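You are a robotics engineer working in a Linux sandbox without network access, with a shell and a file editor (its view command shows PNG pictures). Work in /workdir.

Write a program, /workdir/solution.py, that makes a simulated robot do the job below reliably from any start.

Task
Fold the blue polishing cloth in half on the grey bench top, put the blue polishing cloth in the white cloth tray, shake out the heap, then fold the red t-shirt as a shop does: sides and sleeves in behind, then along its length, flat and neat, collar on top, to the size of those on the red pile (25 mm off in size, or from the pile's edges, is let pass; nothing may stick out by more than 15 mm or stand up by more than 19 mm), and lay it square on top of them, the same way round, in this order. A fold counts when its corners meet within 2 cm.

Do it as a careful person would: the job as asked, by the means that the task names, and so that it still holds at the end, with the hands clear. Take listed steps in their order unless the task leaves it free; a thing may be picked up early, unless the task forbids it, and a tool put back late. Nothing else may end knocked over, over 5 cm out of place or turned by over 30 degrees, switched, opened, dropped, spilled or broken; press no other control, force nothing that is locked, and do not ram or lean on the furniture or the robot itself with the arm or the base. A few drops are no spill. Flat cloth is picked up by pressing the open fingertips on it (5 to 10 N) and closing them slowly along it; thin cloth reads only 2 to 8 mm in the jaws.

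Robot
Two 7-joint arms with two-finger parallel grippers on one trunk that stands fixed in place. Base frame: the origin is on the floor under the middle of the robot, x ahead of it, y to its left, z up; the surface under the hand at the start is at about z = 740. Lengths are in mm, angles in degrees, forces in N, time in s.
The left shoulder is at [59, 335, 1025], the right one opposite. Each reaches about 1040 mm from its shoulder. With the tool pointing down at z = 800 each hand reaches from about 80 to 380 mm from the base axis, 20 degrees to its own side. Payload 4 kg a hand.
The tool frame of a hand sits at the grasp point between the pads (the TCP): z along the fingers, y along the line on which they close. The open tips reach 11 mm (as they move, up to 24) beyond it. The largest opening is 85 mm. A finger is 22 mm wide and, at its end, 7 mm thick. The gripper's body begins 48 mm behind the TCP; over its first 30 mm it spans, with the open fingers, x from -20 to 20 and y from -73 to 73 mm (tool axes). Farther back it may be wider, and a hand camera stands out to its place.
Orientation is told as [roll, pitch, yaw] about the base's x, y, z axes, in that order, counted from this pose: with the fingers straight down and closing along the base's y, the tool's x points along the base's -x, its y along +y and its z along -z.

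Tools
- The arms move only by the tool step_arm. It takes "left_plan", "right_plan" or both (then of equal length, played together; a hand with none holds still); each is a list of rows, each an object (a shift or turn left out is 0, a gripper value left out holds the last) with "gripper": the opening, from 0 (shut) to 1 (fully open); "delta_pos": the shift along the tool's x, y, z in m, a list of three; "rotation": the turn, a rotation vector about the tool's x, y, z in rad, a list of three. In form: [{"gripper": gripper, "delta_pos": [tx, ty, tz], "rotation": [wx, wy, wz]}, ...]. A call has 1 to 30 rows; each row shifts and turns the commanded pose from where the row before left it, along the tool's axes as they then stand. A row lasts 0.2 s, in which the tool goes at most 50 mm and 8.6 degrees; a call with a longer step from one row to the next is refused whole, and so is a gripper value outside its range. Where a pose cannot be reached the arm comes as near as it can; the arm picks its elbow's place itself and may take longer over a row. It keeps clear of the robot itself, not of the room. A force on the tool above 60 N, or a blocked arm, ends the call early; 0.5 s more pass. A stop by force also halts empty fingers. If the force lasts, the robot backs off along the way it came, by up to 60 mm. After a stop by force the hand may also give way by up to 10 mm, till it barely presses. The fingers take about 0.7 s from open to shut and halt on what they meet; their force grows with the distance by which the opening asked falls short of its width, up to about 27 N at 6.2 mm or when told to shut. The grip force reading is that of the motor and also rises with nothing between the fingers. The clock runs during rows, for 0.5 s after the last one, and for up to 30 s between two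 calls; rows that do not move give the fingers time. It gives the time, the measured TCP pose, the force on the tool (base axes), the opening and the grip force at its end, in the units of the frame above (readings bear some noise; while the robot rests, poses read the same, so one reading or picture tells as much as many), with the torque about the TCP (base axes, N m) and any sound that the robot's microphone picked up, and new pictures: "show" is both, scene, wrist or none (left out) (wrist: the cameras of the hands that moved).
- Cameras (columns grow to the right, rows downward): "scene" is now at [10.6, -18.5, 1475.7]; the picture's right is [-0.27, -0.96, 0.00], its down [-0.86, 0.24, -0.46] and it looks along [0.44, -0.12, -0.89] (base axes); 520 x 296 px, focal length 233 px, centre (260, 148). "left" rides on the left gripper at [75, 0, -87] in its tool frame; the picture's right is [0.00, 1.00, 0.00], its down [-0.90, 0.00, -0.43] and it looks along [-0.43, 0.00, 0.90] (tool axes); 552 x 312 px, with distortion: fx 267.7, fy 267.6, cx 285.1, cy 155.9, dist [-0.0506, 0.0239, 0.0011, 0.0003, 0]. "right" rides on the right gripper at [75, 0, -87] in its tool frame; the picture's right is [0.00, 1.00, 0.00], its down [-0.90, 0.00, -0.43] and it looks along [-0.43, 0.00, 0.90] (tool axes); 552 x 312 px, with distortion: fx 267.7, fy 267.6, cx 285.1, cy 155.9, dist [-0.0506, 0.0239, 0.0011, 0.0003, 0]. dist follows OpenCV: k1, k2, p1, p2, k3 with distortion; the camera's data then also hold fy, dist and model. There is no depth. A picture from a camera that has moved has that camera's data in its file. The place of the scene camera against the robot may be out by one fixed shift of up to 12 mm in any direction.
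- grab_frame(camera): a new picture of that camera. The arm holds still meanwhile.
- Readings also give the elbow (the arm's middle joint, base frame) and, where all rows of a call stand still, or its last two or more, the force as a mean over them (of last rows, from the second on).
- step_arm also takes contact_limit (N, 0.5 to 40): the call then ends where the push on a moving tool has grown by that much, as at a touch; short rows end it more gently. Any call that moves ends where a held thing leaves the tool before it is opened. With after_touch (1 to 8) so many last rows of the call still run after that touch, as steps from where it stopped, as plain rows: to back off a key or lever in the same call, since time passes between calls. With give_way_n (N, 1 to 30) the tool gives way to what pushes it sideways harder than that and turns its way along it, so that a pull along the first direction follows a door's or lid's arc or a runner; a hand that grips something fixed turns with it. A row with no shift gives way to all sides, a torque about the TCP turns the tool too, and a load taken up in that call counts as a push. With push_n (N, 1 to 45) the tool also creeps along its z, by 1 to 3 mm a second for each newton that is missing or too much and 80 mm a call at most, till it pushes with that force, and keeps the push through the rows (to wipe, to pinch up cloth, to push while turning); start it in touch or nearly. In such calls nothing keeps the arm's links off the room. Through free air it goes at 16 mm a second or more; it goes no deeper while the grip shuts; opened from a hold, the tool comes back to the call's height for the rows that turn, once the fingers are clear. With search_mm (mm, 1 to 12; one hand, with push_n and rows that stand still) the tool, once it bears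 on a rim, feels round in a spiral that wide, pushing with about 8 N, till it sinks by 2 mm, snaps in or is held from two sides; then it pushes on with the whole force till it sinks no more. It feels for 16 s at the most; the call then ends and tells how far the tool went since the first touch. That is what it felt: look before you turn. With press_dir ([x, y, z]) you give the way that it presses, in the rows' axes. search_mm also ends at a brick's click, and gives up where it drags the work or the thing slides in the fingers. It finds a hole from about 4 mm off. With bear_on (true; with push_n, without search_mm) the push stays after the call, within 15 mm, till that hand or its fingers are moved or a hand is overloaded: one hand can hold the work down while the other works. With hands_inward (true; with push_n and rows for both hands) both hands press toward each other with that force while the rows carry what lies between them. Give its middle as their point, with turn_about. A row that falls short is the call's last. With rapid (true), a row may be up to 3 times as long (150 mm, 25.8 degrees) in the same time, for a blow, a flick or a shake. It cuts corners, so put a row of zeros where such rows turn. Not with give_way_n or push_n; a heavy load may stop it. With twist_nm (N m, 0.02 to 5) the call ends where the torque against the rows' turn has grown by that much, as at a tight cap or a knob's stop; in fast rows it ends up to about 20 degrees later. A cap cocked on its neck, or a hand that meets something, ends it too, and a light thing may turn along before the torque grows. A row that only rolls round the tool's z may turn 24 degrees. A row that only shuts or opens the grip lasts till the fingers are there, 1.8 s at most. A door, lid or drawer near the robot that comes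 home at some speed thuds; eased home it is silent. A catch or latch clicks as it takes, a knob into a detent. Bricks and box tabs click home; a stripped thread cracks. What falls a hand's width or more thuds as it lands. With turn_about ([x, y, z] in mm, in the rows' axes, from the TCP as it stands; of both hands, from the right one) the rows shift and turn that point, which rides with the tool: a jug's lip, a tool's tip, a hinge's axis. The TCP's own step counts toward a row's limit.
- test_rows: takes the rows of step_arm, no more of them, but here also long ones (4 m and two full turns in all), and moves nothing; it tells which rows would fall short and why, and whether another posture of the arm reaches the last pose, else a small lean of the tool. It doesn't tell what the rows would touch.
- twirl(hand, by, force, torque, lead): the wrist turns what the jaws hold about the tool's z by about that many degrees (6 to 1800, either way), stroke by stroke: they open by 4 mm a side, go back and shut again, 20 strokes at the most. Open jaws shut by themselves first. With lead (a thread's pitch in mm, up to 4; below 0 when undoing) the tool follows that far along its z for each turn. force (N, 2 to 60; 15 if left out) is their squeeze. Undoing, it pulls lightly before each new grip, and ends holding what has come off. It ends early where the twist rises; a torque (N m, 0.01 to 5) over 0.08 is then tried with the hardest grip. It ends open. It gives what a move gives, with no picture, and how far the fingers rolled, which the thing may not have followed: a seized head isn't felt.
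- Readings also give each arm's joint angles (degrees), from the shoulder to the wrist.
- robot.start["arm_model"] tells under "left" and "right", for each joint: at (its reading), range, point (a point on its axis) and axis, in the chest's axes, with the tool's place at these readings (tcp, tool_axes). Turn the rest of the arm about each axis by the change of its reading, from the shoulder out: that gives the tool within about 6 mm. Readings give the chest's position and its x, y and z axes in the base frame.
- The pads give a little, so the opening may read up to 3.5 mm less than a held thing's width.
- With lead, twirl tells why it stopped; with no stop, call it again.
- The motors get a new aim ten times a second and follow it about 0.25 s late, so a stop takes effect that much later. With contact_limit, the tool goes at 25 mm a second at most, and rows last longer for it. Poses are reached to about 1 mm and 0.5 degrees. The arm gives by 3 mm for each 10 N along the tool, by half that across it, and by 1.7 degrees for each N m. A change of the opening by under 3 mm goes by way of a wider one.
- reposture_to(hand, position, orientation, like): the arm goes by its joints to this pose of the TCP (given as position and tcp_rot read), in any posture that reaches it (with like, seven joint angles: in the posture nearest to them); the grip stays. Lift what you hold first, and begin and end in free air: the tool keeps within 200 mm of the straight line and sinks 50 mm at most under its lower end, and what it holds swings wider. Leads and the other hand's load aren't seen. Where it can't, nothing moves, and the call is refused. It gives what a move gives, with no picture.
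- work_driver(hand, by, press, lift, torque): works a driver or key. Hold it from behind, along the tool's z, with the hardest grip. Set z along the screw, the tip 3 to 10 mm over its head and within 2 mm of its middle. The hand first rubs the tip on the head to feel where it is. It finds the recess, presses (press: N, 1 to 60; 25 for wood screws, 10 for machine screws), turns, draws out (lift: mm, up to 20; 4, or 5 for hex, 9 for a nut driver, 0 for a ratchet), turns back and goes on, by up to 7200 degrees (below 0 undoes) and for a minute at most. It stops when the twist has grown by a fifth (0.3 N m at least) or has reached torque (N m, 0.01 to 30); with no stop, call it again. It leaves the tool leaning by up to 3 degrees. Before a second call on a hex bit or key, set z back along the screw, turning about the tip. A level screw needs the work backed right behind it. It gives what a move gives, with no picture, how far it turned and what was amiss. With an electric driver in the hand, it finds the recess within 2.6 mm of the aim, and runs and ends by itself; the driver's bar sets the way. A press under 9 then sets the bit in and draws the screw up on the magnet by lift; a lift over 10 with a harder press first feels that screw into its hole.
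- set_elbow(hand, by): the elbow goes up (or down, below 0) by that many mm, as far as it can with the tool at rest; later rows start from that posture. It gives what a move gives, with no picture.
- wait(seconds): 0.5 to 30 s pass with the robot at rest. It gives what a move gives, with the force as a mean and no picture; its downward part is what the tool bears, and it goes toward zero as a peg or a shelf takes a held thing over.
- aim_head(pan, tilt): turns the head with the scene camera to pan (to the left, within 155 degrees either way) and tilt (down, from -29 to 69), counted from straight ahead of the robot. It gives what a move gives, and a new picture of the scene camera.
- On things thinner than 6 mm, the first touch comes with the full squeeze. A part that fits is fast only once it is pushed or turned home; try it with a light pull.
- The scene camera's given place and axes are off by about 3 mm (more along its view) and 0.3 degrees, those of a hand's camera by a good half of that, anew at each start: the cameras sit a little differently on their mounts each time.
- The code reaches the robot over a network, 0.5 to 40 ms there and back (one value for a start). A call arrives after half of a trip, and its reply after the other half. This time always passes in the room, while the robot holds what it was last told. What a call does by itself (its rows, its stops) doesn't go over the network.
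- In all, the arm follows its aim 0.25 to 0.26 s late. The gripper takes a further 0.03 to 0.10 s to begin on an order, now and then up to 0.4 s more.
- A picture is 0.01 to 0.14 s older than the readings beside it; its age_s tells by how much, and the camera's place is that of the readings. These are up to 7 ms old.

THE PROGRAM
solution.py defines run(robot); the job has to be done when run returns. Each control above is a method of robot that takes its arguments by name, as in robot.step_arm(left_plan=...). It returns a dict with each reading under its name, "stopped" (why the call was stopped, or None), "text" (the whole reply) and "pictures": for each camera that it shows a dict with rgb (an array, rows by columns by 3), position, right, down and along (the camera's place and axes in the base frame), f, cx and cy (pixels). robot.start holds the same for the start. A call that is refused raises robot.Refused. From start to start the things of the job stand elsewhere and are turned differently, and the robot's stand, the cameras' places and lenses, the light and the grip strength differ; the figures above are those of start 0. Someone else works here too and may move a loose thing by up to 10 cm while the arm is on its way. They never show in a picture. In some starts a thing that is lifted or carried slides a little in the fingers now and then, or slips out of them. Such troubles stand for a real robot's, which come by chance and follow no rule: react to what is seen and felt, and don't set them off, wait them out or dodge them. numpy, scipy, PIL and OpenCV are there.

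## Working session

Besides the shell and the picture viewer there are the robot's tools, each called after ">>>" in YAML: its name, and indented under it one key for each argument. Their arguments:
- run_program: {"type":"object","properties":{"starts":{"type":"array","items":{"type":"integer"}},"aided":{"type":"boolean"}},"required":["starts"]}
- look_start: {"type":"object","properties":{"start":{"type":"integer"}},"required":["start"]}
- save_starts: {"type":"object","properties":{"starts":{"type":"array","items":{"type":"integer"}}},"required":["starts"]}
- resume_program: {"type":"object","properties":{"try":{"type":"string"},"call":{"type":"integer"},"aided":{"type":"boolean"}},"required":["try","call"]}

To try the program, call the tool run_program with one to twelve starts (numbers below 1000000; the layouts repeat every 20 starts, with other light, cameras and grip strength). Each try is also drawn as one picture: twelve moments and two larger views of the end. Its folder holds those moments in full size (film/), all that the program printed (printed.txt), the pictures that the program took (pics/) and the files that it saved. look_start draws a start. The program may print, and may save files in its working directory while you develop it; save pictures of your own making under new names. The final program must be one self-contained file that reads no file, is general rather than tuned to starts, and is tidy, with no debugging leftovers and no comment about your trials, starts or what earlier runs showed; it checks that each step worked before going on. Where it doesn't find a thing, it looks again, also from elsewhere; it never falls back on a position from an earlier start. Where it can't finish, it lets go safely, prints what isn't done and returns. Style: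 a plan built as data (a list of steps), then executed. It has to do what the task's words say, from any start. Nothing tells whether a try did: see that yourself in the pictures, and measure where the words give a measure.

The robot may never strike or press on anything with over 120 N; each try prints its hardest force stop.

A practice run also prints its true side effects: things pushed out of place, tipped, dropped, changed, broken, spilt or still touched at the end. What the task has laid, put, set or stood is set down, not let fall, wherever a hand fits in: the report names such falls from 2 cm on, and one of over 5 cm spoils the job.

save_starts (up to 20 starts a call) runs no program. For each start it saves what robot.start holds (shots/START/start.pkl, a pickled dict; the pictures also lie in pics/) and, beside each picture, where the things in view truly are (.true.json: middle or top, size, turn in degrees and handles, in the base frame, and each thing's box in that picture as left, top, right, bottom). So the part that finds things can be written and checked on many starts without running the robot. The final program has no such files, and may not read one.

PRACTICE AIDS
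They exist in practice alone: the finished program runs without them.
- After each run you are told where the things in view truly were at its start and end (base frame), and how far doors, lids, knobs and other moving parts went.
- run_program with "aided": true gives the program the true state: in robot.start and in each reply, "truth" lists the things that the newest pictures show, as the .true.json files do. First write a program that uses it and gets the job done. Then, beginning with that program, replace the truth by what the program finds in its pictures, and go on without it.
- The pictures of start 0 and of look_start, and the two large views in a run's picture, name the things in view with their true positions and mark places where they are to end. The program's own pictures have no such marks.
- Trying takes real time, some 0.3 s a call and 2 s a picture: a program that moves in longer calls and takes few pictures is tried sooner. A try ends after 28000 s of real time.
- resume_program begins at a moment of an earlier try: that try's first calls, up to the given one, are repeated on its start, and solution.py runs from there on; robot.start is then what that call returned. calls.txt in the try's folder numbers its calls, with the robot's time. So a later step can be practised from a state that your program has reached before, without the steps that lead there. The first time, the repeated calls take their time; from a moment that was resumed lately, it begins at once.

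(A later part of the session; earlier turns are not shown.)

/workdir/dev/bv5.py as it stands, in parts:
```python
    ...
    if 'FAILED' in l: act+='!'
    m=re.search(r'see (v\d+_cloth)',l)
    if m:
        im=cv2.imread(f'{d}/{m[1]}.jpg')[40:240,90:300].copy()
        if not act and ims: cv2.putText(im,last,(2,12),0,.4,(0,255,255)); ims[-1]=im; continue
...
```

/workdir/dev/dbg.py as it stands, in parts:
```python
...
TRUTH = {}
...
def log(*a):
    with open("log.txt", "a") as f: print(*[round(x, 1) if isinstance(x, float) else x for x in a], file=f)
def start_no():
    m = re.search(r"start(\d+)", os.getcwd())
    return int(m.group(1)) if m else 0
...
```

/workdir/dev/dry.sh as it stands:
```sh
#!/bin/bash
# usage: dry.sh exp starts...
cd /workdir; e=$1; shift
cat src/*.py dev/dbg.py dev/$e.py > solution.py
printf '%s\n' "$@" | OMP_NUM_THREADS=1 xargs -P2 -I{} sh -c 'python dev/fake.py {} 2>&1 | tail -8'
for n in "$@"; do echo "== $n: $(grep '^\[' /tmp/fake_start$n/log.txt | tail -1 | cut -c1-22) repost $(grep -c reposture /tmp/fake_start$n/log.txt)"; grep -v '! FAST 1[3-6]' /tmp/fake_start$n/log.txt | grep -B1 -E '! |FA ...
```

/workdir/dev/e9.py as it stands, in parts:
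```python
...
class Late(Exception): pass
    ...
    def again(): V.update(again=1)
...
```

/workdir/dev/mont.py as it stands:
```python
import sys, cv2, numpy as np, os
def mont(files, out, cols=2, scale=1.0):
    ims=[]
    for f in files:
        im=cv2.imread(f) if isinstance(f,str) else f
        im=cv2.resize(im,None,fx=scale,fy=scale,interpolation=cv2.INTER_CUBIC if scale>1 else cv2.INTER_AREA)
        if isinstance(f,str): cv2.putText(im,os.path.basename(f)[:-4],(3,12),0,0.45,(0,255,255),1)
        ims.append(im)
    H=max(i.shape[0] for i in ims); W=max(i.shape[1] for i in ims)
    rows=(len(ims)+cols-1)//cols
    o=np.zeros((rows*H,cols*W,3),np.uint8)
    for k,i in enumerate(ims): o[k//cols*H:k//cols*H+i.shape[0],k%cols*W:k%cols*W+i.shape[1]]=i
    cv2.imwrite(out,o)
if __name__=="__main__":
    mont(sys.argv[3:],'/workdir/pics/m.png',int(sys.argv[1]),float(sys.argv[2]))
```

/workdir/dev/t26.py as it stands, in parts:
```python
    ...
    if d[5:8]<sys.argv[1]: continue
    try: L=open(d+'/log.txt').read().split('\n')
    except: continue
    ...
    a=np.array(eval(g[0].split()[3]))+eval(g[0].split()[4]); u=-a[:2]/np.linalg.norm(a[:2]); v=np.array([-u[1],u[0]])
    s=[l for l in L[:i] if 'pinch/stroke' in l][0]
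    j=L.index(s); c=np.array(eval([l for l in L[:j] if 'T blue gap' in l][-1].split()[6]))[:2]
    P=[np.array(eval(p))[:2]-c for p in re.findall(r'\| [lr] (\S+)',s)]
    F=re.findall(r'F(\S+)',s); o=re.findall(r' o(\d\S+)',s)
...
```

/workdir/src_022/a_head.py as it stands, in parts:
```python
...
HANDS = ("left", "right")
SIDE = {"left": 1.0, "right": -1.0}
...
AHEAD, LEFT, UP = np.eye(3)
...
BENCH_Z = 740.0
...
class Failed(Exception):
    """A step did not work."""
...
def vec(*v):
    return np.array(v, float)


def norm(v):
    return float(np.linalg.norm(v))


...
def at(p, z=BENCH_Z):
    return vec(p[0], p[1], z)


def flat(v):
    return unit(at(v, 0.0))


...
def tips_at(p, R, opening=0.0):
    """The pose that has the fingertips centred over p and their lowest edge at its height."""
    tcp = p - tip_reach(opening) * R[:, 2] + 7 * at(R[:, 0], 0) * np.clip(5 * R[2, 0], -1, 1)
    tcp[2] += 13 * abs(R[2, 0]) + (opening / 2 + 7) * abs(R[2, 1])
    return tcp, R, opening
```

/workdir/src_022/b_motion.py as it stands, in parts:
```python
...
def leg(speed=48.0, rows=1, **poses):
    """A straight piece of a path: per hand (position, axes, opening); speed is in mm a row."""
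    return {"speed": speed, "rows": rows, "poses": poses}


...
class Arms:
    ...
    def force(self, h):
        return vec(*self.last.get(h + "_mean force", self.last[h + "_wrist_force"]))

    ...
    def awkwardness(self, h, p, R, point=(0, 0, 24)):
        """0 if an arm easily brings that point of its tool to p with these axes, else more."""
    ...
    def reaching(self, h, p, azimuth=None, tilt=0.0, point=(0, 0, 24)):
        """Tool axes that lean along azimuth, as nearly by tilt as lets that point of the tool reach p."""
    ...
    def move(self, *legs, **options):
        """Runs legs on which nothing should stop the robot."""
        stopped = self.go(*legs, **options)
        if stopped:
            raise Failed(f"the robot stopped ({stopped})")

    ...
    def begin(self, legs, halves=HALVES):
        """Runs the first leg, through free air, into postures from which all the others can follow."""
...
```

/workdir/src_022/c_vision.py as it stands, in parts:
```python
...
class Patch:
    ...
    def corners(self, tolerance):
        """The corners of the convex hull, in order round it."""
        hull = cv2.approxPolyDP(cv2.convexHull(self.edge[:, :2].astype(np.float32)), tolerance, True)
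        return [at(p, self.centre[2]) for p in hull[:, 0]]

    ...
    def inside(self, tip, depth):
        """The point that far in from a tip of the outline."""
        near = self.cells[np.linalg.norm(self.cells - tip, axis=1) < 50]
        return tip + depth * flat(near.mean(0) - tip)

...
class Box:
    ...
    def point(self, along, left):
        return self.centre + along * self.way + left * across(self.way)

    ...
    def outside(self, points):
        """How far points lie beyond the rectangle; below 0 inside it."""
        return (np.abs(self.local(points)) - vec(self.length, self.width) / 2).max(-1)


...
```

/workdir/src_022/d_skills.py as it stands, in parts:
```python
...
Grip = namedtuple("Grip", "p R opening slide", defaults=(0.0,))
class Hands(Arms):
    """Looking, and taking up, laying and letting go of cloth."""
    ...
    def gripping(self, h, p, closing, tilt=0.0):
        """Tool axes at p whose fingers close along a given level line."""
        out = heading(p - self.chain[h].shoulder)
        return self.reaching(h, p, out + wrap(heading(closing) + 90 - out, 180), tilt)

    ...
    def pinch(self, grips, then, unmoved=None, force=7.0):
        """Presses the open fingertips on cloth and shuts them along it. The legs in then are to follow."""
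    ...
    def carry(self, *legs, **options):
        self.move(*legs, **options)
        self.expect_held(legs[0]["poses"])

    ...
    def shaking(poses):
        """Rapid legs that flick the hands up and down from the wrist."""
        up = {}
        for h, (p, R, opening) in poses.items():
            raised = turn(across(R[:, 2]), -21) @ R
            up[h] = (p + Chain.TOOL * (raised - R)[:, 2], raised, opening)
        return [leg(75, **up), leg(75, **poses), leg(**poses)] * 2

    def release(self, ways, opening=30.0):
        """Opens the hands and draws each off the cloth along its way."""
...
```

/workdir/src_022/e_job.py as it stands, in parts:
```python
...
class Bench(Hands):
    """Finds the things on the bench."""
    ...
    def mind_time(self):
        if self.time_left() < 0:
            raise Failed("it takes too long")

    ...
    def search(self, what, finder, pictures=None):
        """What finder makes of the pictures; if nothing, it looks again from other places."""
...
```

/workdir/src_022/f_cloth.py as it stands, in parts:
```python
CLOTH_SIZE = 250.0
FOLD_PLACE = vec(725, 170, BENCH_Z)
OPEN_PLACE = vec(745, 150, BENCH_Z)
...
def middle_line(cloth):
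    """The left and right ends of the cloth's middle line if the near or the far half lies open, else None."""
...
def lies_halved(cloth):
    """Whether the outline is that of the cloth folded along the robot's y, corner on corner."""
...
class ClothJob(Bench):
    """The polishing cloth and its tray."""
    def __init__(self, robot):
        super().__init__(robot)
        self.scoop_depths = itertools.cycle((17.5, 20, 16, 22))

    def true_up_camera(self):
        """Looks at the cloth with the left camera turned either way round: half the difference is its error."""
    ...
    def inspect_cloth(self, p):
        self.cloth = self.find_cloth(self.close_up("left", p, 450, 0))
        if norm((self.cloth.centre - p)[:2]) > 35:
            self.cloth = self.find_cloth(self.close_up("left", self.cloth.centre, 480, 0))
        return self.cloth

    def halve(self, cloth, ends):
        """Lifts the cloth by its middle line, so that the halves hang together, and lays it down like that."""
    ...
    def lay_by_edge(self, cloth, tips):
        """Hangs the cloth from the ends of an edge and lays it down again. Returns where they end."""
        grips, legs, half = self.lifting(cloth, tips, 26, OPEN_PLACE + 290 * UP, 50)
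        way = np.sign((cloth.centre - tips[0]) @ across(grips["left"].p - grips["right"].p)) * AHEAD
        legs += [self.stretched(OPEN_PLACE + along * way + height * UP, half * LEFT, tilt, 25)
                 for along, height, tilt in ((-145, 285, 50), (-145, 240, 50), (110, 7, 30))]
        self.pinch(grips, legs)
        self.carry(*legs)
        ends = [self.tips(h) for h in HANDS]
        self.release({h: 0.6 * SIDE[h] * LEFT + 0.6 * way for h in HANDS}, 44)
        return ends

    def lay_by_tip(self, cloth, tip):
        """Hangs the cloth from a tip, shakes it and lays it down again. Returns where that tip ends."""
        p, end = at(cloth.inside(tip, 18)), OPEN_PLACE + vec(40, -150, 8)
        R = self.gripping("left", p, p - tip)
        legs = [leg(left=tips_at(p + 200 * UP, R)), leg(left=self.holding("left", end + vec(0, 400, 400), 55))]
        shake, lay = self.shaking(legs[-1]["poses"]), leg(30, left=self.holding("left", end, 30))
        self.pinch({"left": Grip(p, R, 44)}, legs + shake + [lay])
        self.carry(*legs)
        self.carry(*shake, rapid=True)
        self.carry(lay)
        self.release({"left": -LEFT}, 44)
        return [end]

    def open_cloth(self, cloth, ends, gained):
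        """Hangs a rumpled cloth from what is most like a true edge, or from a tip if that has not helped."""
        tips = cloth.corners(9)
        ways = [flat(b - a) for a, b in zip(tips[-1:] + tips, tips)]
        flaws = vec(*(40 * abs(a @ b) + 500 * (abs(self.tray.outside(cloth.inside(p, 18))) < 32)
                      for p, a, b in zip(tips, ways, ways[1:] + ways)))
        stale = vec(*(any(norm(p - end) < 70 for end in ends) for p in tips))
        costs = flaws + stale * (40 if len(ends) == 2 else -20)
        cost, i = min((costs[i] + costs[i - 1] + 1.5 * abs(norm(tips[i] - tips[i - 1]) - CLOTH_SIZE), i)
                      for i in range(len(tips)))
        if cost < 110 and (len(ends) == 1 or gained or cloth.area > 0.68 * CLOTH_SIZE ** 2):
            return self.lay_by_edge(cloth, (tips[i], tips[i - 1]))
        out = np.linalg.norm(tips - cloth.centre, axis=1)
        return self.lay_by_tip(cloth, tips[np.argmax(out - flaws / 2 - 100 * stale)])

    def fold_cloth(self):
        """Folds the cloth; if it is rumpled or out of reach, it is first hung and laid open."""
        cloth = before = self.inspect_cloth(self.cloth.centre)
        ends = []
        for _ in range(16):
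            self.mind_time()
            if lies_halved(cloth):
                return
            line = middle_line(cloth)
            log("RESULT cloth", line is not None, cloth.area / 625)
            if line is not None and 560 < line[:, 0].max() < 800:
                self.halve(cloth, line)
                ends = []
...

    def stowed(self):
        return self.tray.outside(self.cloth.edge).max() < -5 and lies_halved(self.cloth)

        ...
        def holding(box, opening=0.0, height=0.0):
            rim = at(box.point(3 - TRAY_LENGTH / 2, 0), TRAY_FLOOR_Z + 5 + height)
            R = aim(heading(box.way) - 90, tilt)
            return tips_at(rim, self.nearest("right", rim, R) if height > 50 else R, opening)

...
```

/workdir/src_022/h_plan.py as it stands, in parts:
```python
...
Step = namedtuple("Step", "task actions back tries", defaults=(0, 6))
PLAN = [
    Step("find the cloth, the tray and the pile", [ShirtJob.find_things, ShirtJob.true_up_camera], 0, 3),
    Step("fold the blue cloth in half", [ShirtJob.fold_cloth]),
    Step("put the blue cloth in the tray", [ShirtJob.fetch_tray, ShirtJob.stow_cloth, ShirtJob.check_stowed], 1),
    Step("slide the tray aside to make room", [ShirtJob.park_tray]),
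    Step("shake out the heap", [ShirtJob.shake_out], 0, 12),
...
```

```bash
cd /workdir; cat dev/ed.py; python - <<'E'
import re
p='src/f_cloth.py'; s=open(p).read()
s=s.replace('''        self.scoop_depths = itertools.cycle((17.5, 20, 16, 22))
''','''        self.scoop_depths = itertools.cycle((17.5, 20, 16, 22))
        self.last_tips = []
''')
s=s.replace('''        """Hangs the cloth from the ends of an edge and lays it down again. Returns where they end."""
        grips, legs, half''','''        """Hangs the cloth from the ends of an edge and lays it down again."""
        self.last_tips = tips
        grips, legs, half''')
s=s.replace('''        ends = [self.tips(h) for h in HANDS]
        self.release({h: 0.6 * SIDE[h] * LEFT + 0.6 * way for h in HANDS}, 44)
        return ends
''','''        self.last_tips = [self.tips(h) for h in HANDS]
        self.release({h: 0.6 * SIDE[h] * LEFT + 0.6 * way for h in HANDS}, 44)
''')
a=s.index('    def lay_by_tip'); b=s.index('    def stowed')
s=s[:a]+'''    def lay_by_tip(self, cloth, tip):
        """Hangs the cloth from a tip, shakes it and lays it down again."""
        self.last_tips = [tip]
        p, end = at(cloth.inside(tip, 18)), OPEN_PLACE + vec(15, -150, 8)
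        R = self.gripping("left", p, p - tip)
        if self.awkwardness("left", p, R) > 10:
            R = self.reaching("left", p)
        legs = [leg(left=tips_at(p + 200 * UP, R)), leg(left=self.holding("left", end + vec(0, 400, 400), 55))]
        shake, lay = self.shaking(legs[-1]["poses"]), leg(30, left=self.holding("left", end, 30))
        self.pinch({"left": Grip(p, R, 44)}, legs + shake + [lay])
        self.carry(*legs)
        self.carry(*shake, rapid=True)
        self.carry(lay)
        self.last_tips = [end]
        self.release({"left": -LEFT}, 44)

    def open_cloth(self, cloth, gained):
        """Hangs a rumpled cloth from what is most like a true edge, or from a tip if that has not helped."""
        tips, by_tip = cloth.corners(9), len(self.last_tips) == 1
        ways = [flat(b - a) for a, b in zip(tips[-1:] + tips, tips)]
        flaws = vec(*(40 * abs(a @ b) + 500 * (abs(self.tray.outside(cloth.inside(p, 18))) < 32)
                      for p, a, b in zip(tips, ways, ways[1:] + ways)))
        stale = vec(*(any(norm(p - last) < 70 for last in self.last_tips) for p in tips))
        costs = flaws + stale * (-20 if by_tip else 40)

        def edge_cost(i):
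            ends = zip(HANDS, sorted((cloth.inside(p, 26) for p in (tips[i], tips[i - 1])), key=lambda p: -p[1]))
            return (costs[i] + costs[i - 1] + 1.5 * abs(norm(tips[i] - tips[i - 1]) - CLOTH_SIZE)
                    + 500 * any(self.awkwardness(h, p, self.reaching(h, p)) > 25 for h, p in ends))

        i = min(range(len(tips)), key=edge_cost)
        if edge_cost(i) < 110 and (by_tip or gained or cloth.area > 0.68 * CLOTH_SIZE ** 2):
            self.lay_by_edge(cloth, [tips[i], tips[i - 1]])
        else:
            # Tips on the far side count more: that is where the free corners of a fold lie.
            out = np.linalg.norm(tips - cloth.centre + vec(25, 10, 0), axis=1)
            self.lay_by_tip(cloth, tips[np.argmax(out - flaws / 2 - 100 * stale)])

    def fold_cloth(self):
        """Folds the cloth; if it is rumpled or out of reach, it is first hung and laid open."""
        cloth = before = self.inspect_cloth(self.cloth.centre)
        for _ in range(16):
            self.mind_time()
            if lies_halved(cloth):
                return
            line = middle_line(cloth)
            log("RESULT cloth", line is not None, cloth.area / 625)
            if line is not None and 560 < line[:, 0].max() < 800:
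                self.last_tips = []
                self.halve(cloth, line)
            else:
                self.open_cloth(cloth, cloth.area > before.area + 3000)
            before, cloth = cloth, self.inspect_cloth(OPEN_PLACE + 10 * AHEAD if self.last_tips else FOLD_PLACE + 60 * AHEAD)
        raise Failed("the blue cloth does not come to lie folded")

'''+s[b:]
open(p,'w').write(s)
E
cat > dev/e17.py <<'E'

_v = start_no() % 12
def log_side(j, picture): pass
Bench.time_left = lambda j: 9999 if j.last["t"] < 420 else -1
PLAN[3:] = []
_halve = ClothJob.halve
_first = [True]
def _bad(self, cloth, ends):
    if _first[0] and _v < 10:
        ends = ends.copy()
        ends[(0, 0, 0, 0, 0, 0, 1, 1, 0, 1)[_v], 0] += 16 * (-1) ** _v
        if _v >= 8: ends[9 - _v, 0] += 16 * (-1) ** _v
    _first[0] = False
    return _halve(self, cloth, ends)
_bad.__name__ = "halve"
ClothJob.halve = _bad
_carry = Hands.carry
_slip = [_v >= 10]
def _slipping(self, *legs, **k):
    who = traceback.extract_stack()[-2].name
    if _slip[0] and who == ("halve", "stow_cloth")[_v % 2]:
        _slip[0] = False
        legs = [l if i < 1 else {**l, "poses": {**l["poses"], "right": (*l["poses"]["right"][:2], 20.0)}} for i, l in enumerate(legs)]
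    return _carry(self, *legs, **k)
Hands.carry = _slipping
E
LINES_MAX=8 dev/dry.sh e17 144 155
```

```text
def sub(f,a,b,n=1):
    s=open(f).read(); assert a in s,(f,a); open(f,'w').write(s.replace(a,b,n))
def between(f,a,b,new):
    s=open(f).read(); i=s.index(a); j=s.index(b,i+1) if b else len(s); open(f,'w').write(s[:i]+new+s[j:])
The job is done.
Could not put the blue cloth in the tray: the right hand holds nothing.
The job is done.
== 144: [61 6s t=137.2] close_ repost 7
== 155: [70 8s t=109.9] close_ repost 2
[51] stow_cloth/carry 19 | l [434,318,774] j[-6,34,-10,139,-25,-13,-66] | r [429,122,773] j[66,49,2,95,52,33,-19]
RESULT FAILED stow_cloth the right hand holds nothing
```

>>> run_program:
  starts: [144,145,146,147,148,149,150,151,152,153,154,155]
  aided: true

```text
start 144: the program ran to its end; ended at 449 s after 216 calls; force stops 0; side effects: none; picture: runs/023_start144/film.png
truly, at the start (base frame, mm): blue polishing cloth middle [722.0, 288.0, 741.0], its own corners [[594.0, 419.0, 742.0], [589.0, 169.0, 741.0], [842.0, 162.0, 741.0], [846.0, 412.0, 741.0]], 100% lying open; grey bench top top [598.0, -165.0, 740.0], turned -90.0 degrees; white cloth tray top [350.0, 286.0, 744.0], turned -81.0 degrees; red t-shirt middle [462.0, -157.0, 794.0], its own corners (two of the hem, then the upper outer ends) [[380.0, -118.0, 742.0], [405.0, -136.0, 742.0], [374.0, -205.0, 766.0], [385.0, -198.0, 741.0]], the middle of its top edge [492.0, -167.0, 827.0], 10% lying open; white cloth tray middle [350.0, 286.0, 752.0], turned -81.0 degrees
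truly, at the end (base frame, mm): blue polishing cloth middle [782.0, 129.0, 748.0], its own corners [[888.0, 75.0, 741.0], [701.0, 0.0, 742.0], [663.0, 200.0, 741.0], [884.0, 248.0, 741.0]], 76% lying open; grey bench top top [598.0, -165.0, 740.0], turned -90.0 degrees; white cloth tray top [350.0, 286.0, 744.0], turned -81.0 degrees; red t-shirt middle [462.0, -157.0, 794.0], its own corners (two of the hem, then the upper outer ends) [[380.0, -118.0, 742.0], [405.0, -136.0, 742.0], [374.0, -205.0, 766.0], [385.0, -198.0, 741.0]], the middle of its top edge [492.0, -167.0, 827.0], 10% lying open
Could not fold the blue cloth in half: it takes too long.
Not done: fold the blue cloth in half

start 145: the program ran to its end; ended at 456 s after 248 calls; force stops 0; side effects: none; picture: runs/023_start145/film.png
truly, at the start (base frame, mm): blue polishing cloth middle [722.0, 288.0, 741.0], its own corners [[594.0, 419.0, 742.0], [589.0, 170.0, 741.0], [842.0, 163.0, 741.0], [846.0, 412.0, 741.0]], 100% lying open; white cloth tray top [354.0, 212.0, 744.0], turned -93.0 degrees; red t-shirt middle [462.0, -132.0, 784.0], its own corners (two of the hem, then the upper outer ends) [[368.0, -140.0, 743.0], [472.0, -114.0, 742.0], [381.0, -258.0, 752.0], [393.0, -73.0, 741.0]], the middle of its top edge [571.0, -164.0, 744.0], 12% lying open; white cloth tray middle [354.0, 212.0, 752.0], turned -93.0 degrees
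truly, at the end (base frame, mm): blue polishing cloth middle [786.0, 77.0, 745.0], its own corners [[695.0, -30.0, 744.0], [776.0, 181.0, 741.0], [766.0, 208.0, 748.0], [750.0, 19.0, 743.0]], 50% lying open; grey bench top top [598.0, -165.0, 740.0], turned -90.0 degrees; white cloth tray top [353.0, 214.0, 744.0], turned -93.0 degrees; red t-shirt middle [462.0, -132.0, 784.0], its own corners (two of the hem, then the upper outer ends) [[368.0, -140.0, 743.0], [472.0, -114.0, 742.0], [381.0, -258.0, 752.0], [393.0, -73.0, 741.0]], the middle of its top edge [571.0, -164.0, 744.0], 12% lying open; white cloth tray middle [353.0, 214.0, 752.0], turned -93.0 degrees
Could not put the blue cloth in the tray: the left hand holds nothing.
Could not put the blue cloth in the tray: the right hand holds nothing.
Could not put the blue cloth in the tray: the right hand holds nothing.
Could not put the blue cloth in the tray: the right hand holds nothing.
Not done: put the blue cloth in the tray

start 146: the program ran to its end; ended at 424 s after 218 calls; force stops 0; side effects: none; picture: runs/023_start146/film.png
truly, at the start (base frame, mm): blue polishing cloth middle [722.0, 288.0, 741.0], its own corners [[594.0, 419.0, 742.0], [589.0, 170.0, 741.0], [842.0, 163.0, 741.0], [846.0, 412.0, 741.0]], 100% lying open; grey bench top top [598.0, -165.0, 740.0], turned -90.0 degrees; white cloth tray top [439.0, 267.0, 744.0], turned -94.0 degrees; red t-shirt middle [478.0, -178.0, 784.0], its own corners (two of the hem, then the upper outer ends) [[572.0, -170.0, 743.0], [468.0, -196.0, 742.0], [559.0, -52.0, 752.0], [547.0, -237.0, 741.0]], the middle of its top edge [369.0, -146.0, 744.0], 12% lying open; white cloth tray middle [439.0, 267.0,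 752.0], turned -94.0 degrees
truly, at the end (base frame, mm): blue polishing cloth middle [776.0, 98.0, 750.0], its own corners [[676.0, 164.0, 741.0], [763.0, -11.0, 753.0], [887.0, 133.0, 741.0], [785.0, 209.0, 757.0]], 52% lying open; grey bench top top [598.0, -165.0, 740.0], turned -90.0 degrees; white cloth tray top [439.0, 267.0, 744.0], turned -94.0 degrees; red t-shirt middle [478.0, -178.0, 784.0], its own corners (two of the hem, then the upper outer ends) [[572.0, -170.0, 743.0], [468.0, -196.0, 742.0], [559.0, -52.0, 752.0], [547.0, -237.0, 741.0]], the middle of its top edge [369.0, -146.0, 744.0], 12% lying open
Could not fold the blue cloth in half: the left hand holds nothing.
Could not fold the blue cloth in half: the robot stopped (stopped in row 6 (right hand): the held thing left the tool; the commanded pose is now the measured one).
Could not fold the blue cloth in half: the left hand holds nothing.
Not done: fold the blue cloth in half

start 147: the program ran to its end; ended at 449 s after 210 calls; force stops 0; side effects: none; picture: runs/023_start147/film.png
truly, at the start (base frame, mm): blue polishing cloth middle [722.0, 288.0, 741.0], its own corners [[594.0, 419.0, 742.0], [589.0, 169.0, 741.0], [842.0, 162.0, 741.0], [846.0, 412.0, 741.0]], 100% lying open; grey bench top top [598.0, -165.0, 740.0], turned -90.0 degrees; white cloth tray top [414.0, 218.0, 744.0], turned -70.0 degrees; red t-shirt middle [478.0, -178.0, 784.0], its own corners (two of the hem, then the upper outer ends) [[572.0, -170.0, 743.0], [468.0, -196.0, 742.0], [559.0, -53.0, 752.0], [547.0, -237.0, 741.0]], the middle of its top edge [369.0, -146.0, 744.0], 12% lying open; white cloth tray middle [414.0, 218.0, 752.0], turned -70.0 degrees
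truly, at the end (base frame, mm): blue polishing cloth middle [783.0, 81.0, 751.0], its own corners [[780.0, 162.0, 743.0], [811.0, 180.0, 759.0], [732.0, 130.0, 742.0], [770.0, 20.0, 759.0]], 40% lying open; grey bench top top [598.0, -165.0, 740.0], turned -90.0 degrees; white cloth tray top [414.0, 218.0, 744.0], turned -70.0 degrees; red t-shirt middle [478.0, -178.0, 784.0], its own corners (two of the hem, then the upper outer ends) [[572.0, -170.0, 743.0], [468.0, -196.0, 742.0], [559.0, -53.0, 752.0], [547.0, -237.0, 741.0]], the middle of its top edge [369.0, -146.0, 744.0], 12% lying open
Could not fold the blue cloth in half: it takes too long.
Not done: fold the blue cloth in half

start 148: the program ran to its end; ended at 436 s after 233 calls; force stops 0; side effects: none; picture: runs/023_start148/film.png
truly, at the start (base frame, mm): blue polishing cloth middle [722.0, 288.0, 741.0], its own corners [[594.0, 419.0, 742.0], [589.0, 169.0, 741.0], [842.0, 162.0, 741.0], [846.0, 412.0, 741.0]], 100% lying open; grey bench top top [598.0, -165.0, 740.0], turned -90.0 degrees; white cloth tray top [349.0, 229.0, 744.0], turned -94.0 degrees; red t-shirt middle [477.0, -154.0, 794.0], its own corners (two of the hem, then the upper outer ends) [[560.0, -193.0, 742.0], [535.0, -175.0, 742.0], [566.0, -105.0, 766.0], [555.0, -113.0, 741.0]], the middle of its top edge [448.0, -144.0, 827.0], 10% lying open; white cloth tray middle [349.0, 229.0, 752.0], turned -94.0 degrees
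truly, at the end (base frame, mm): blue polishing cloth middle [777.0, 107.0, 754.0], its own corners [[768.0, -24.0, 765.0], [854.0, 162.0, 741.0], [831.0, 144.0, 745.0], [797.0, 146.0, 779.0]], 38% lying open; grey bench top top [598.0, -165.0, 740.0], turned -90.0 degrees; white cloth tray top [349.0, 229.0, 744.0], turned -94.0 degrees; red t-shirt middle [477.0, -154.0, 794.0], its own corners (two of the hem, then the upper outer ends) [[560.0, -193.0, 742.0], [535.0, -175.0, 742.0], [566.0, -105.0, 766.0], [555.0, -113.0, 741.0]], the middle of its top edge [448.0, -144.0, 827.0], 10% lying open
Could not fold the blue cloth in half: the left hand holds nothing.
Could not fold the blue cloth in half: it takes too long.
Not done: fold the blue cloth in half

start 149: the program ran to its end; ended at 434 s after 212 calls; force stops 0; side effects: none; picture: runs/023_start149/film.png
truly, at the start (base frame, mm): blue polishing cloth middle [722.0, 288.0, 741.0], its own corners [[594.0, 419.0, 742.0], [589.0, 169.0, 741.0], [842.0, 162.0, 741.0], [846.0, 412.0, 741.0]], 100% lying open; white cloth tray top [411.0, 205.0, 744.0], turned -113.0 degrees; red t-shirt middle [462.0, -133.0, 784.0], its own corners (two of the hem, then the upper outer ends) [[368.0, -140.0, 743.0], [472.0, -114.0, 742.0], [381.0, -258.0, 752.0], [393.0, -73.0, 741.0]], the middle of its top edge [571.0, -164.0, 744.0], 12% lying open; white cloth tray middle [411.0, 205.0, 752.0], turned -113.0 degrees
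truly, at the end (base frame, mm): blue polishing cloth middle [785.0, 101.0, 750.0], its own corners [[770.0, 176.0, 744.0], [770.0, 185.0, 750.0], [750.0, 13.0, 759.0], [793.0, 118.0, 744.0]], 28% lying open; grey bench top top [598.0, -165.0, 740.0], turned -90.0 degrees; white cloth tray top [411.0, 205.0, 744.0], turned -113.0 degrees; red t-shirt middle [462.0, -133.0, 784.0], its own corners (two of the hem, then the upper outer ends) [[368.0, -140.0, 743.0], [472.0, -114.0, 742.0], [381.0, -258.0, 752.0], [393.0, -73.0, 741.0]], the middle of its top edge [571.0, -164.0, 744.0], 12% lying open
Could not fold the blue cloth in half: the robot stopped (stopped in row 4 (left hand): the held thing left the tool; the commanded pose is now the measured one).
Could not fold the blue cloth in half: the robot stopped (stopped in row 3 (left hand): the held thing left the tool; the commanded pose is now the measured one).
Could not fold the blue cloth in half: it takes too long.
Not done: fold the blue cloth in half

start 150: the program ran to its end; ended at 458 s after 245 calls; force stops 0; side effects: none; picture: runs/023_start150/film.png
truly, at the start (base frame, mm): blue polishing cloth middle [722.0, 288.0, 741.0], its own corners [[594.0, 419.0, 742.0], [589.0, 169.0, 741.0], [842.0, 162.0, 741.0], [846.0, 412.0, 741.0]], 100% lying open; grey bench top top [598.0, -165.0, 740.0], turned -90.0 degrees; white cloth tray top [400.0, 196.0, 744.0], turned -70.0 degrees; red t-shirt middle [462.0, -157.0, 794.0], its own corners (two of the hem, then the upper outer ends) [[380.0, -118.0, 742.0], [405.0, -136.0, 742.0], [374.0, -205.0, 766.0], [385.0, -198.0, 741.0]], the middle of its top edge [492.0, -167.0, 827.0], 10% lying open; white cloth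 tray middle [400.0, 196.0, 752.0], turned -70.0 degrees
truly, at the end (base frame, mm): blue polishing cloth middle [800.0, 149.0, 750.0], its own corners [[782.0, 165.0, 757.0], [772.0, 209.0, 741.0], [884.0, 242.0, 744.0], [903.0, 68.0, 765.0]], 47% lying open; grey bench top top [598.0, -165.0, 740.0], turned -90.0 degrees; white cloth tray top [400.0, 196.0, 744.0], turned -70.0 degrees; red t-shirt middle [462.0, -157.0, 794.0], its own corners (two of the hem, then the upper outer ends) [[380.0, -118.0, 742.0], [405.0, -136.0, 742.0], [374.0, -205.0, 766.0], [385.0, -198.0, 741.0]], the middle of its top edge [492.0, -167.0, 827.0], 10% lying open
Could not fold the blue cloth in half: the left hand holds nothing.
Could not fold the blue cloth in half: it takes too long.
Not done: fold the blue cloth in half

start 151: the program ran to its end; ended at 431 s after 218 calls; force stops 0; side effects: none; picture: runs/023_start151/film.png
truly, at the start (base frame, mm): blue polishing cloth middle [722.0, 288.0, 741.0], its own corners [[594.0, 419.0, 742.0], [589.0, 169.0, 741.0], [842.0, 162.0, 741.0], [846.0, 412.0, 741.0]], 100% lying open; grey bench top top [598.0, -165.0, 740.0], turned -90.0 degrees; white cloth tray top [369.0, 262.0, 744.0], turned -89.0 degrees; red t-shirt middle [462.0, -133.0, 784.0], its own corners (two of the hem, then the upper outer ends) [[368.0, -140.0, 743.0], [472.0, -114.0, 742.0], [381.0, -258.0, 752.0], [393.0, -73.0, 741.0]], the middle of its top edge [571.0, -164.0, 744.0], 12% lying open; white cloth tray middle [369.0, 262.0, 752.0], turned -89.0 degrees
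truly, at the end (base frame, mm): blue polishing cloth middle [786.0, 99.0, 750.0], its own corners [[660.0, 174.0, 746.0], [847.0, 207.0, 741.0], [766.0, 77.0, 749.0], [768.0, -5.0, 744.0]], 58% lying open; grey bench top top [598.0, -165.0, 740.0], turned -90.0 degrees; white cloth tray top [369.0, 262.0, 744.0], turned -89.0 degrees; red t-shirt middle [462.0, -133.0, 784.0], its own corners (two of the hem, then the upper outer ends) [[368.0, -140.0, 743.0], [472.0, -114.0, 742.0], [381.0, -258.0, 752.0], [393.0, -73.0, 741.0]], the middle of its top edge [571.0, -164.0, 744.0], 12% lying open
Could not fold the blue cloth in half: the left hand holds nothing.
Could not fold the blue cloth in half: it takes too long.
Not done: fold the blue cloth in half

start 152: the program ran to its end; ended at 106 s after 59 calls; force stops 0; side effects: sl tray was pushed out of place; picture: runs/023_start152/film.png
truly, at the start (base frame, mm): blue polishing cloth middle [722.0, 288.0, 741.0], its own corners [[594.0, 419.0, 742.0], [589.0, 169.0, 741.0], [842.0, 162.0, 741.0], [846.0, 412.0, 741.0]], 100% lying open; grey bench top top [598.0, -165.0, 740.0], turned -90.0 degrees; white cloth tray top [390.0, 195.0, 744.0], turned -98.0 degrees; red t-shirt middle [462.0, -133.0, 784.0], its own corners (two of the hem, then the upper outer ends) [[368.0, -140.0, 743.0], [472.0, -114.0, 742.0], [381.0, -258.0, 752.0], [393.0, -73.0, 741.0]], the middle of its top edge [571.0, -164.0, 744.0], 12% lying open; white cloth tray middle [390.0, 195.0, 752.0], turned -98.0 degrees
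truly, at the end (base frame, mm): blue polishing cloth middle [484.0, 225.0, 746.0], its own corners [[560.0, 353.0, 745.0], [558.0, 103.0, 745.0], [527.0, 104.0, 747.0], [524.0, 351.0, 747.0]], 57% lying open; grey bench top top [598.0, -165.0, 740.0], turned -90.0 degrees; white cloth tray top [490.0, 222.0, 744.0], turned -90.0 degrees; red t-shirt middle [462.0, -133.0, 784.0], its own corners (two of the hem, then the upper outer ends) [[368.0, -140.0, 743.0], [472.0, -114.0, 742.0], [381.0, -258.0, 752.0], [393.0, -73.0, 741.0]], the middle of its top edge [571.0, -164.0, 744.0], 12% lying open; white cloth tray middle [490.0, 222.0, 752.0], turned -90.0 degrees; folded red t-shirt middle [434.0, -525.0, 777.0], turned -83.0 degrees
The job is done.

start 153: the program ran to its end; ended at 99 s after 55 calls; force stops 0; side effects: sl tray was pushed out of place; picture: runs/023_start153/film.png
truly, at the start (base frame, mm): blue polishing cloth middle [722.0, 288.0, 741.0], its own corners [[594.0, 419.0, 742.0], [589.0, 170.0, 741.0], [842.0, 162.0, 741.0], [846.0, 412.0, 741.0]], 100% lying open; grey bench top top [598.0, -165.0, 740.0], turned -90.0 degrees; white cloth tray top [483.0, 169.0, 744.0], turned -91.0 degrees; red t-shirt middle [462.0, -133.0, 784.0], its own corners (two of the hem, then the upper outer ends) [[368.0, -140.0, 743.0], [472.0, -114.0, 742.0], [381.0, -258.0, 752.0], [393.0, -73.0, 741.0]], the middle of its top edge [571.0, -164.0, 744.0], 12% lying open; white cloth tray middle [483.0, 169.0, 752.0], turned -91.0 degrees
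truly, at the end (base frame, mm): blue polishing cloth middle [483.0, 223.0, 746.0], its own corners [[525.0, 351.0, 745.0], [524.0, 101.0, 745.0], [558.0, 102.0, 745.0], [554.0, 350.0, 745.0]], 59% lying open; grey bench top top [598.0, -165.0, 740.0], turned -90.0 degrees; white cloth tray top [492.0, 224.0, 744.0], turned -90.0 degrees; red t-shirt middle [462.0, -133.0, 784.0], its own corners (two of the hem, then the upper outer ends) [[368.0, -140.0, 743.0], [472.0, -114.0, 742.0], [381.0, -258.0, 752.0], [393.0, -73.0, 741.0]], the middle of its top edge [571.0, -164.0, 744.0], 12% lying open; white cloth tray middle [492.0, 224.0, 752.0], turned -90.0 degrees
The job is done.

start 154: the program ran to its end; ended at 434 s after 213 calls; force stops 0; side effects: none; picture: runs/023_start154/film.png
truly, at the start (base frame, mm): blue polishing cloth middle [722.0, 288.0, 741.0], its own corners [[594.0, 419.0, 742.0], [589.0, 170.0, 741.0], [842.0, 163.0, 741.0], [846.0, 412.0, 741.0]], 100% lying open; grey bench top top [598.0, -165.0, 740.0], turned -90.0 degrees; white cloth tray top [472.0, 288.0, 744.0], turned -88.0 degrees; red t-shirt middle [478.0, -178.0, 784.0], its own corners (two of the hem, then the upper outer ends) [[572.0, -170.0, 743.0], [468.0, -196.0, 742.0], [559.0, -52.0, 752.0], [547.0, -237.0, 741.0]], the middle of its top edge [369.0, -146.0, 744.0], 12% lying open; white cloth tray middle [472.0, 288.0, 752.0], turned -88.0 degrees
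truly, at the end (base frame, mm): blue polishing cloth middle [659.0, 192.0, 747.0], its own corners [[646.0, 39.0, 744.0], [774.0, 174.0, 741.0], [667.0, 284.0, 741.0], [703.0, 223.0, 764.0]], 45% lying open; grey bench top top [598.0, -165.0, 740.0], turned -90.0 degrees; white cloth tray top [472.0, 288.0, 744.0], turned -88.0 degrees; red t-shirt middle [478.0, -178.0, 784.0], its own corners (two of the hem, then the upper outer ends) [[572.0, -170.0, 743.0], [468.0, -196.0, 742.0], [559.0, -52.0, 752.0], [547.0, -237.0, 741.0]], the middle of its top edge [369.0, -146.0, 744.0], 12% lying open; white cloth tray middle [472.0, 288.0, 752.0], turned -88.0 degrees
Could not fold the blue cloth in half: the right hand holds nothing.
Could not fold the blue cloth in half: it takes too long.
Not done: fold the blue cloth in half

start 155: the program ran to its end; ended at 465 s after 196 calls; force stops 0; side effects: none; picture: runs/023_start155/film.png
truly, at the start (base frame, mm): blue polishing cloth middle [722.0, 288.0, 741.0], its own corners [[594.0, 419.0, 742.0], [589.0, 169.0, 741.0], [842.0, 162.0, 741.0], [846.0, 412.0, 741.0]], 100% lying open; white cloth tray top [368.0, 244.0, 744.0], turned -98.0 degrees; red t-shirt middle [462.0, -133.0, 784.0], its own corners (two of the hem, then the upper outer ends) [[368.0, -140.0, 743.0], [472.0, -114.0, 742.0], [381.0, -258.0, 752.0], [393.0, -73.0, 741.0]], the middle of its top edge [571.0, -164.0, 744.0], 12% lying open; white cloth tray middle [368.0, 244.0, 752.0], turned -98.0 degrees
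truly, at the end (base frame, mm): blue polishing cloth middle [392.0, 283.0, 750.0], its own corners [[394.0, 411.0, 777.0], [470.0, 204.0, 796.0], [467.0, 201.0, 795.0], [391.0, 406.0, 773.0]], 50% lying open; grey bench top top [598.0, -165.0, 740.0], turned -90.0 degrees; white cloth tray top [365.0, 248.0, 744.0], turned -98.0 degrees; red t-shirt middle [462.0, -133.0, 784.0], its own corners (two of the hem, then the upper outer ends) [[368.0, -140.0, 743.0], [472.0, -114.0, 742.0], [381.0, -258.0, 752.0], [393.0, -73.0, 741.0]], the middle of its top edge [571.0, -164.0, 744.0], 12% lying open; white cloth tray middle [365.0, 248.0, 752.0], turned -98.0 degrees
Could not put the blue cloth in the tray: the right hand holds nothing.
Could not put the blue cloth in the tray: the right hand holds nothing.
Could not put the blue cloth in the tray: the right hand holds nothing.
Could not put the blue cloth in the tray: the right hand holds nothing.
Could not put the blue cloth in the tray: the right hand holds nothing.
Not done: put the blue cloth in the tray
```

```bash
cd /workdir/dev; cat > bv7.py <<'E'
"""rows of blue views: bv7.py run first count starts..."""
import sys,re,cv2,numpy as np
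from mont import mont
px=lambda p:(int((538-p[1])/2-100),int((1026-p[0])/2-45))
out=[]; a,n=int(sys.argv[2]),int(sys.argv[3])
for s in sys.argv[4:]:
    d=f'/workdir/runs/{sys.argv[1]}_start{s}'; ims=[]; act=''
    for l in open(d+'/log.txt'):
        m=re.match(r'\[.*\] (\w+)/pinch ',l)
        if m: act=m[1]
        if 'pinch/stroke' in l and ims:
            for p in re.findall(r'\| [lr] (\S+)',l): cv2.circle(ims[-1],px(eval(p)),3,(0,0,255),-1)
        if 'FAILED' in l: act+='!'
        m=re.search(r'see (v\d+_cloth)',l)
        if m:
            im=cv2.imread(f'{d}/{m[1]}.jpg')[45:225,100:300].copy()
            if not act and ims: cv2.putText(im,last,(2,12),0,.45,(0,255,255)); ims[-1]=im; continue
            last=s+' '+m[1][1:4]+' '+act.split('_')[-1]; cv2.putText(im,last,(2,12),0,.45,(0,255,255)); ims.append(im); act=''
    ims=ims[a:a+n]; out+=ims+[np.zeros((180,200,3),np.uint8)]*(n-len(ims))
k=min(1,1560/200/n)
mont([cv2.resize(i,None,fx=k,fy=k,interpolation=cv2.INTER_AREA) for i in out],'/workdir/pics/m.png',n*max(1,8//n))
E
python bv7.py 023 1 11 144 145 146 147 148 149 150 151
```

```text
(no output)
```

View /workdir/pics/m.png

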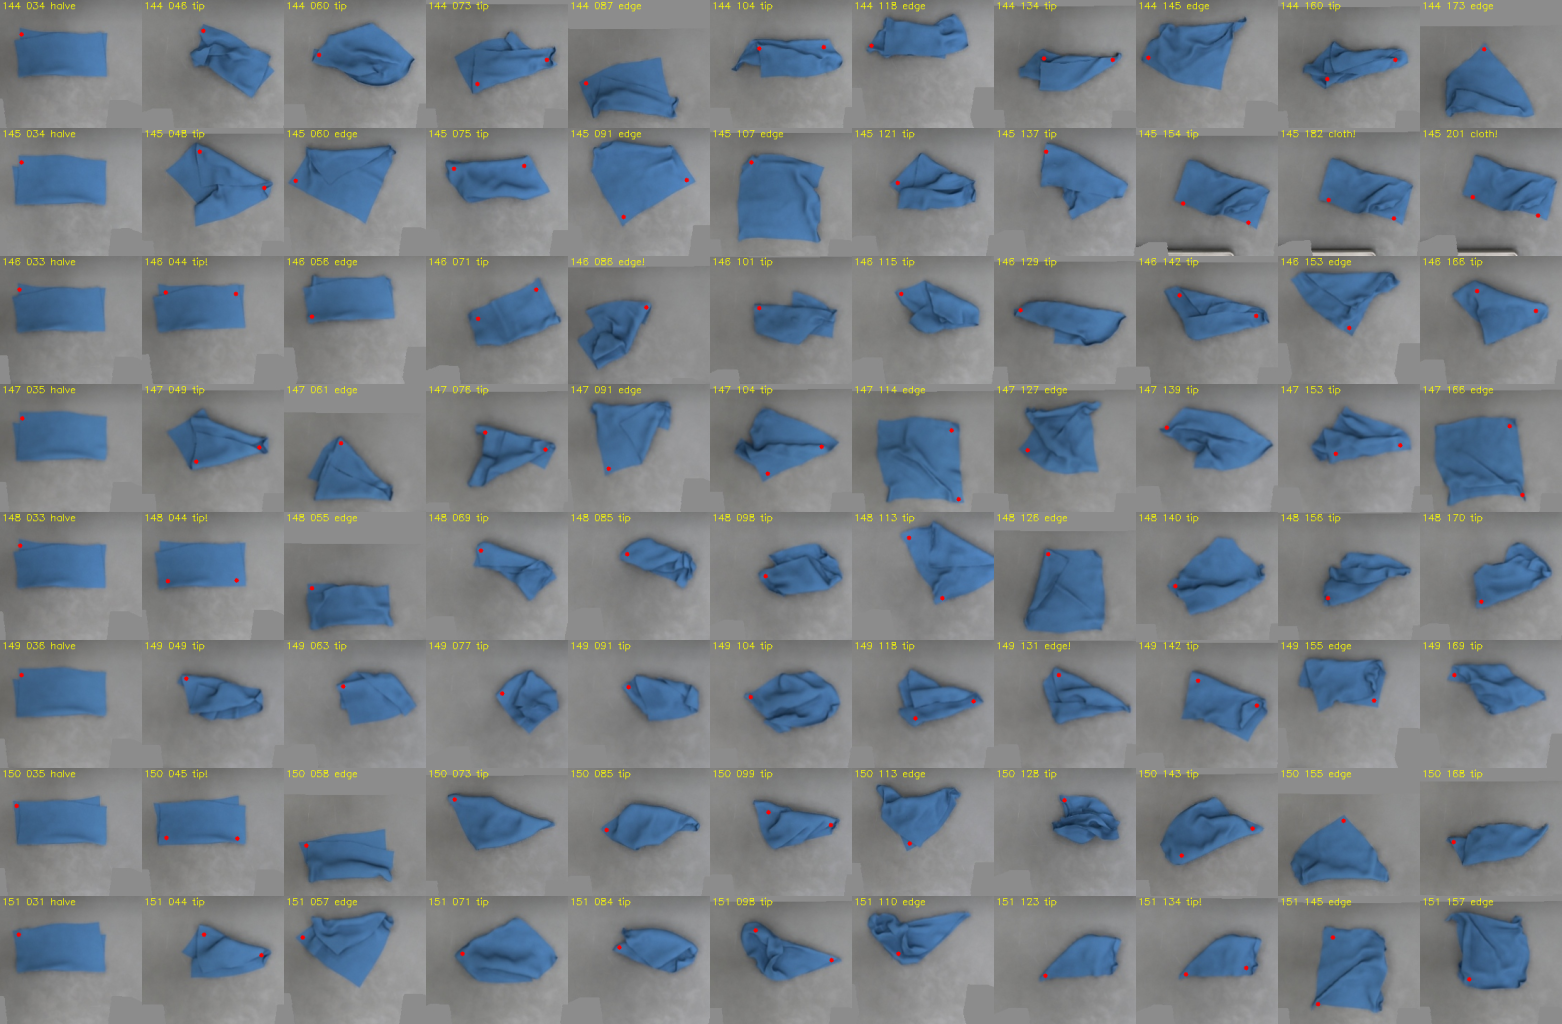

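```bash
cd /workdir; cat > dev/e18.py <<'E'

_v = start_no() % 4
Bench.time_left = lambda j: 9999
def gap():
    C = np.array(TRUTH["blue polishing cloth"]["own_corners"]); return C, (C[0] - C[3])[0]
def test(j):
    cloth = j.inspect_cloth(j.cloth.centre)
    ends = middle_line(cloth); ends[0, 0] += 16 * (-1) ** _v
    j.halve(cloth, ends)
    j.inspect_cloth(FOLD_PLACE + 60 * AHEAD)
    for height, along in ((4, 0), (2.5, 0), (1, 0), (-1, 0), (2.5, 1), (1, 1), (-1.5, 1)):
        C, g = gap() if TRUTH else (None, 25)
        box = j.cloth.box()
        way = box.way * (1 if g > 0 else -1)
        p = at(box.point(-box.length / 2 + (35, 85)[(along + _v // 2) % 2], 88), BENCH_Z + height)
        R = j.reaching("left", p, 0)
        legs = [leg(v, left=tips_at(p + d, R, 36)) for v, d in ((48, 100 * UP), (35, 20 * UP), (5, 0 * UP), (4, 22 * way), (20, 22 * way + 100 * UP))]
        j.begin(legs)
        j.move(*legs[1:3], legs[2], legs[2]); f0 = j.force("left")
        j.move(legs[3]); f1 = j.force("left")
        j.move(legs[4])
        j.inspect_cloth(j.cloth.centre)
        if TRUTH: log("RESULT rub", height, (35, 85)[(along + _v // 2) % 2], "F", round(f0[2], 1), f1, "gap", g, gap()[1], "moved", (gap()[0] - C)[:, 0])
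PLAN[1:] = [Step("test", [test], 0, 1)]
E
LINES_MAX=8 dev/dry.sh e18 144
```

```text
The job is done.
== 144: [81 5s t=189.5] close_ repost 10
```

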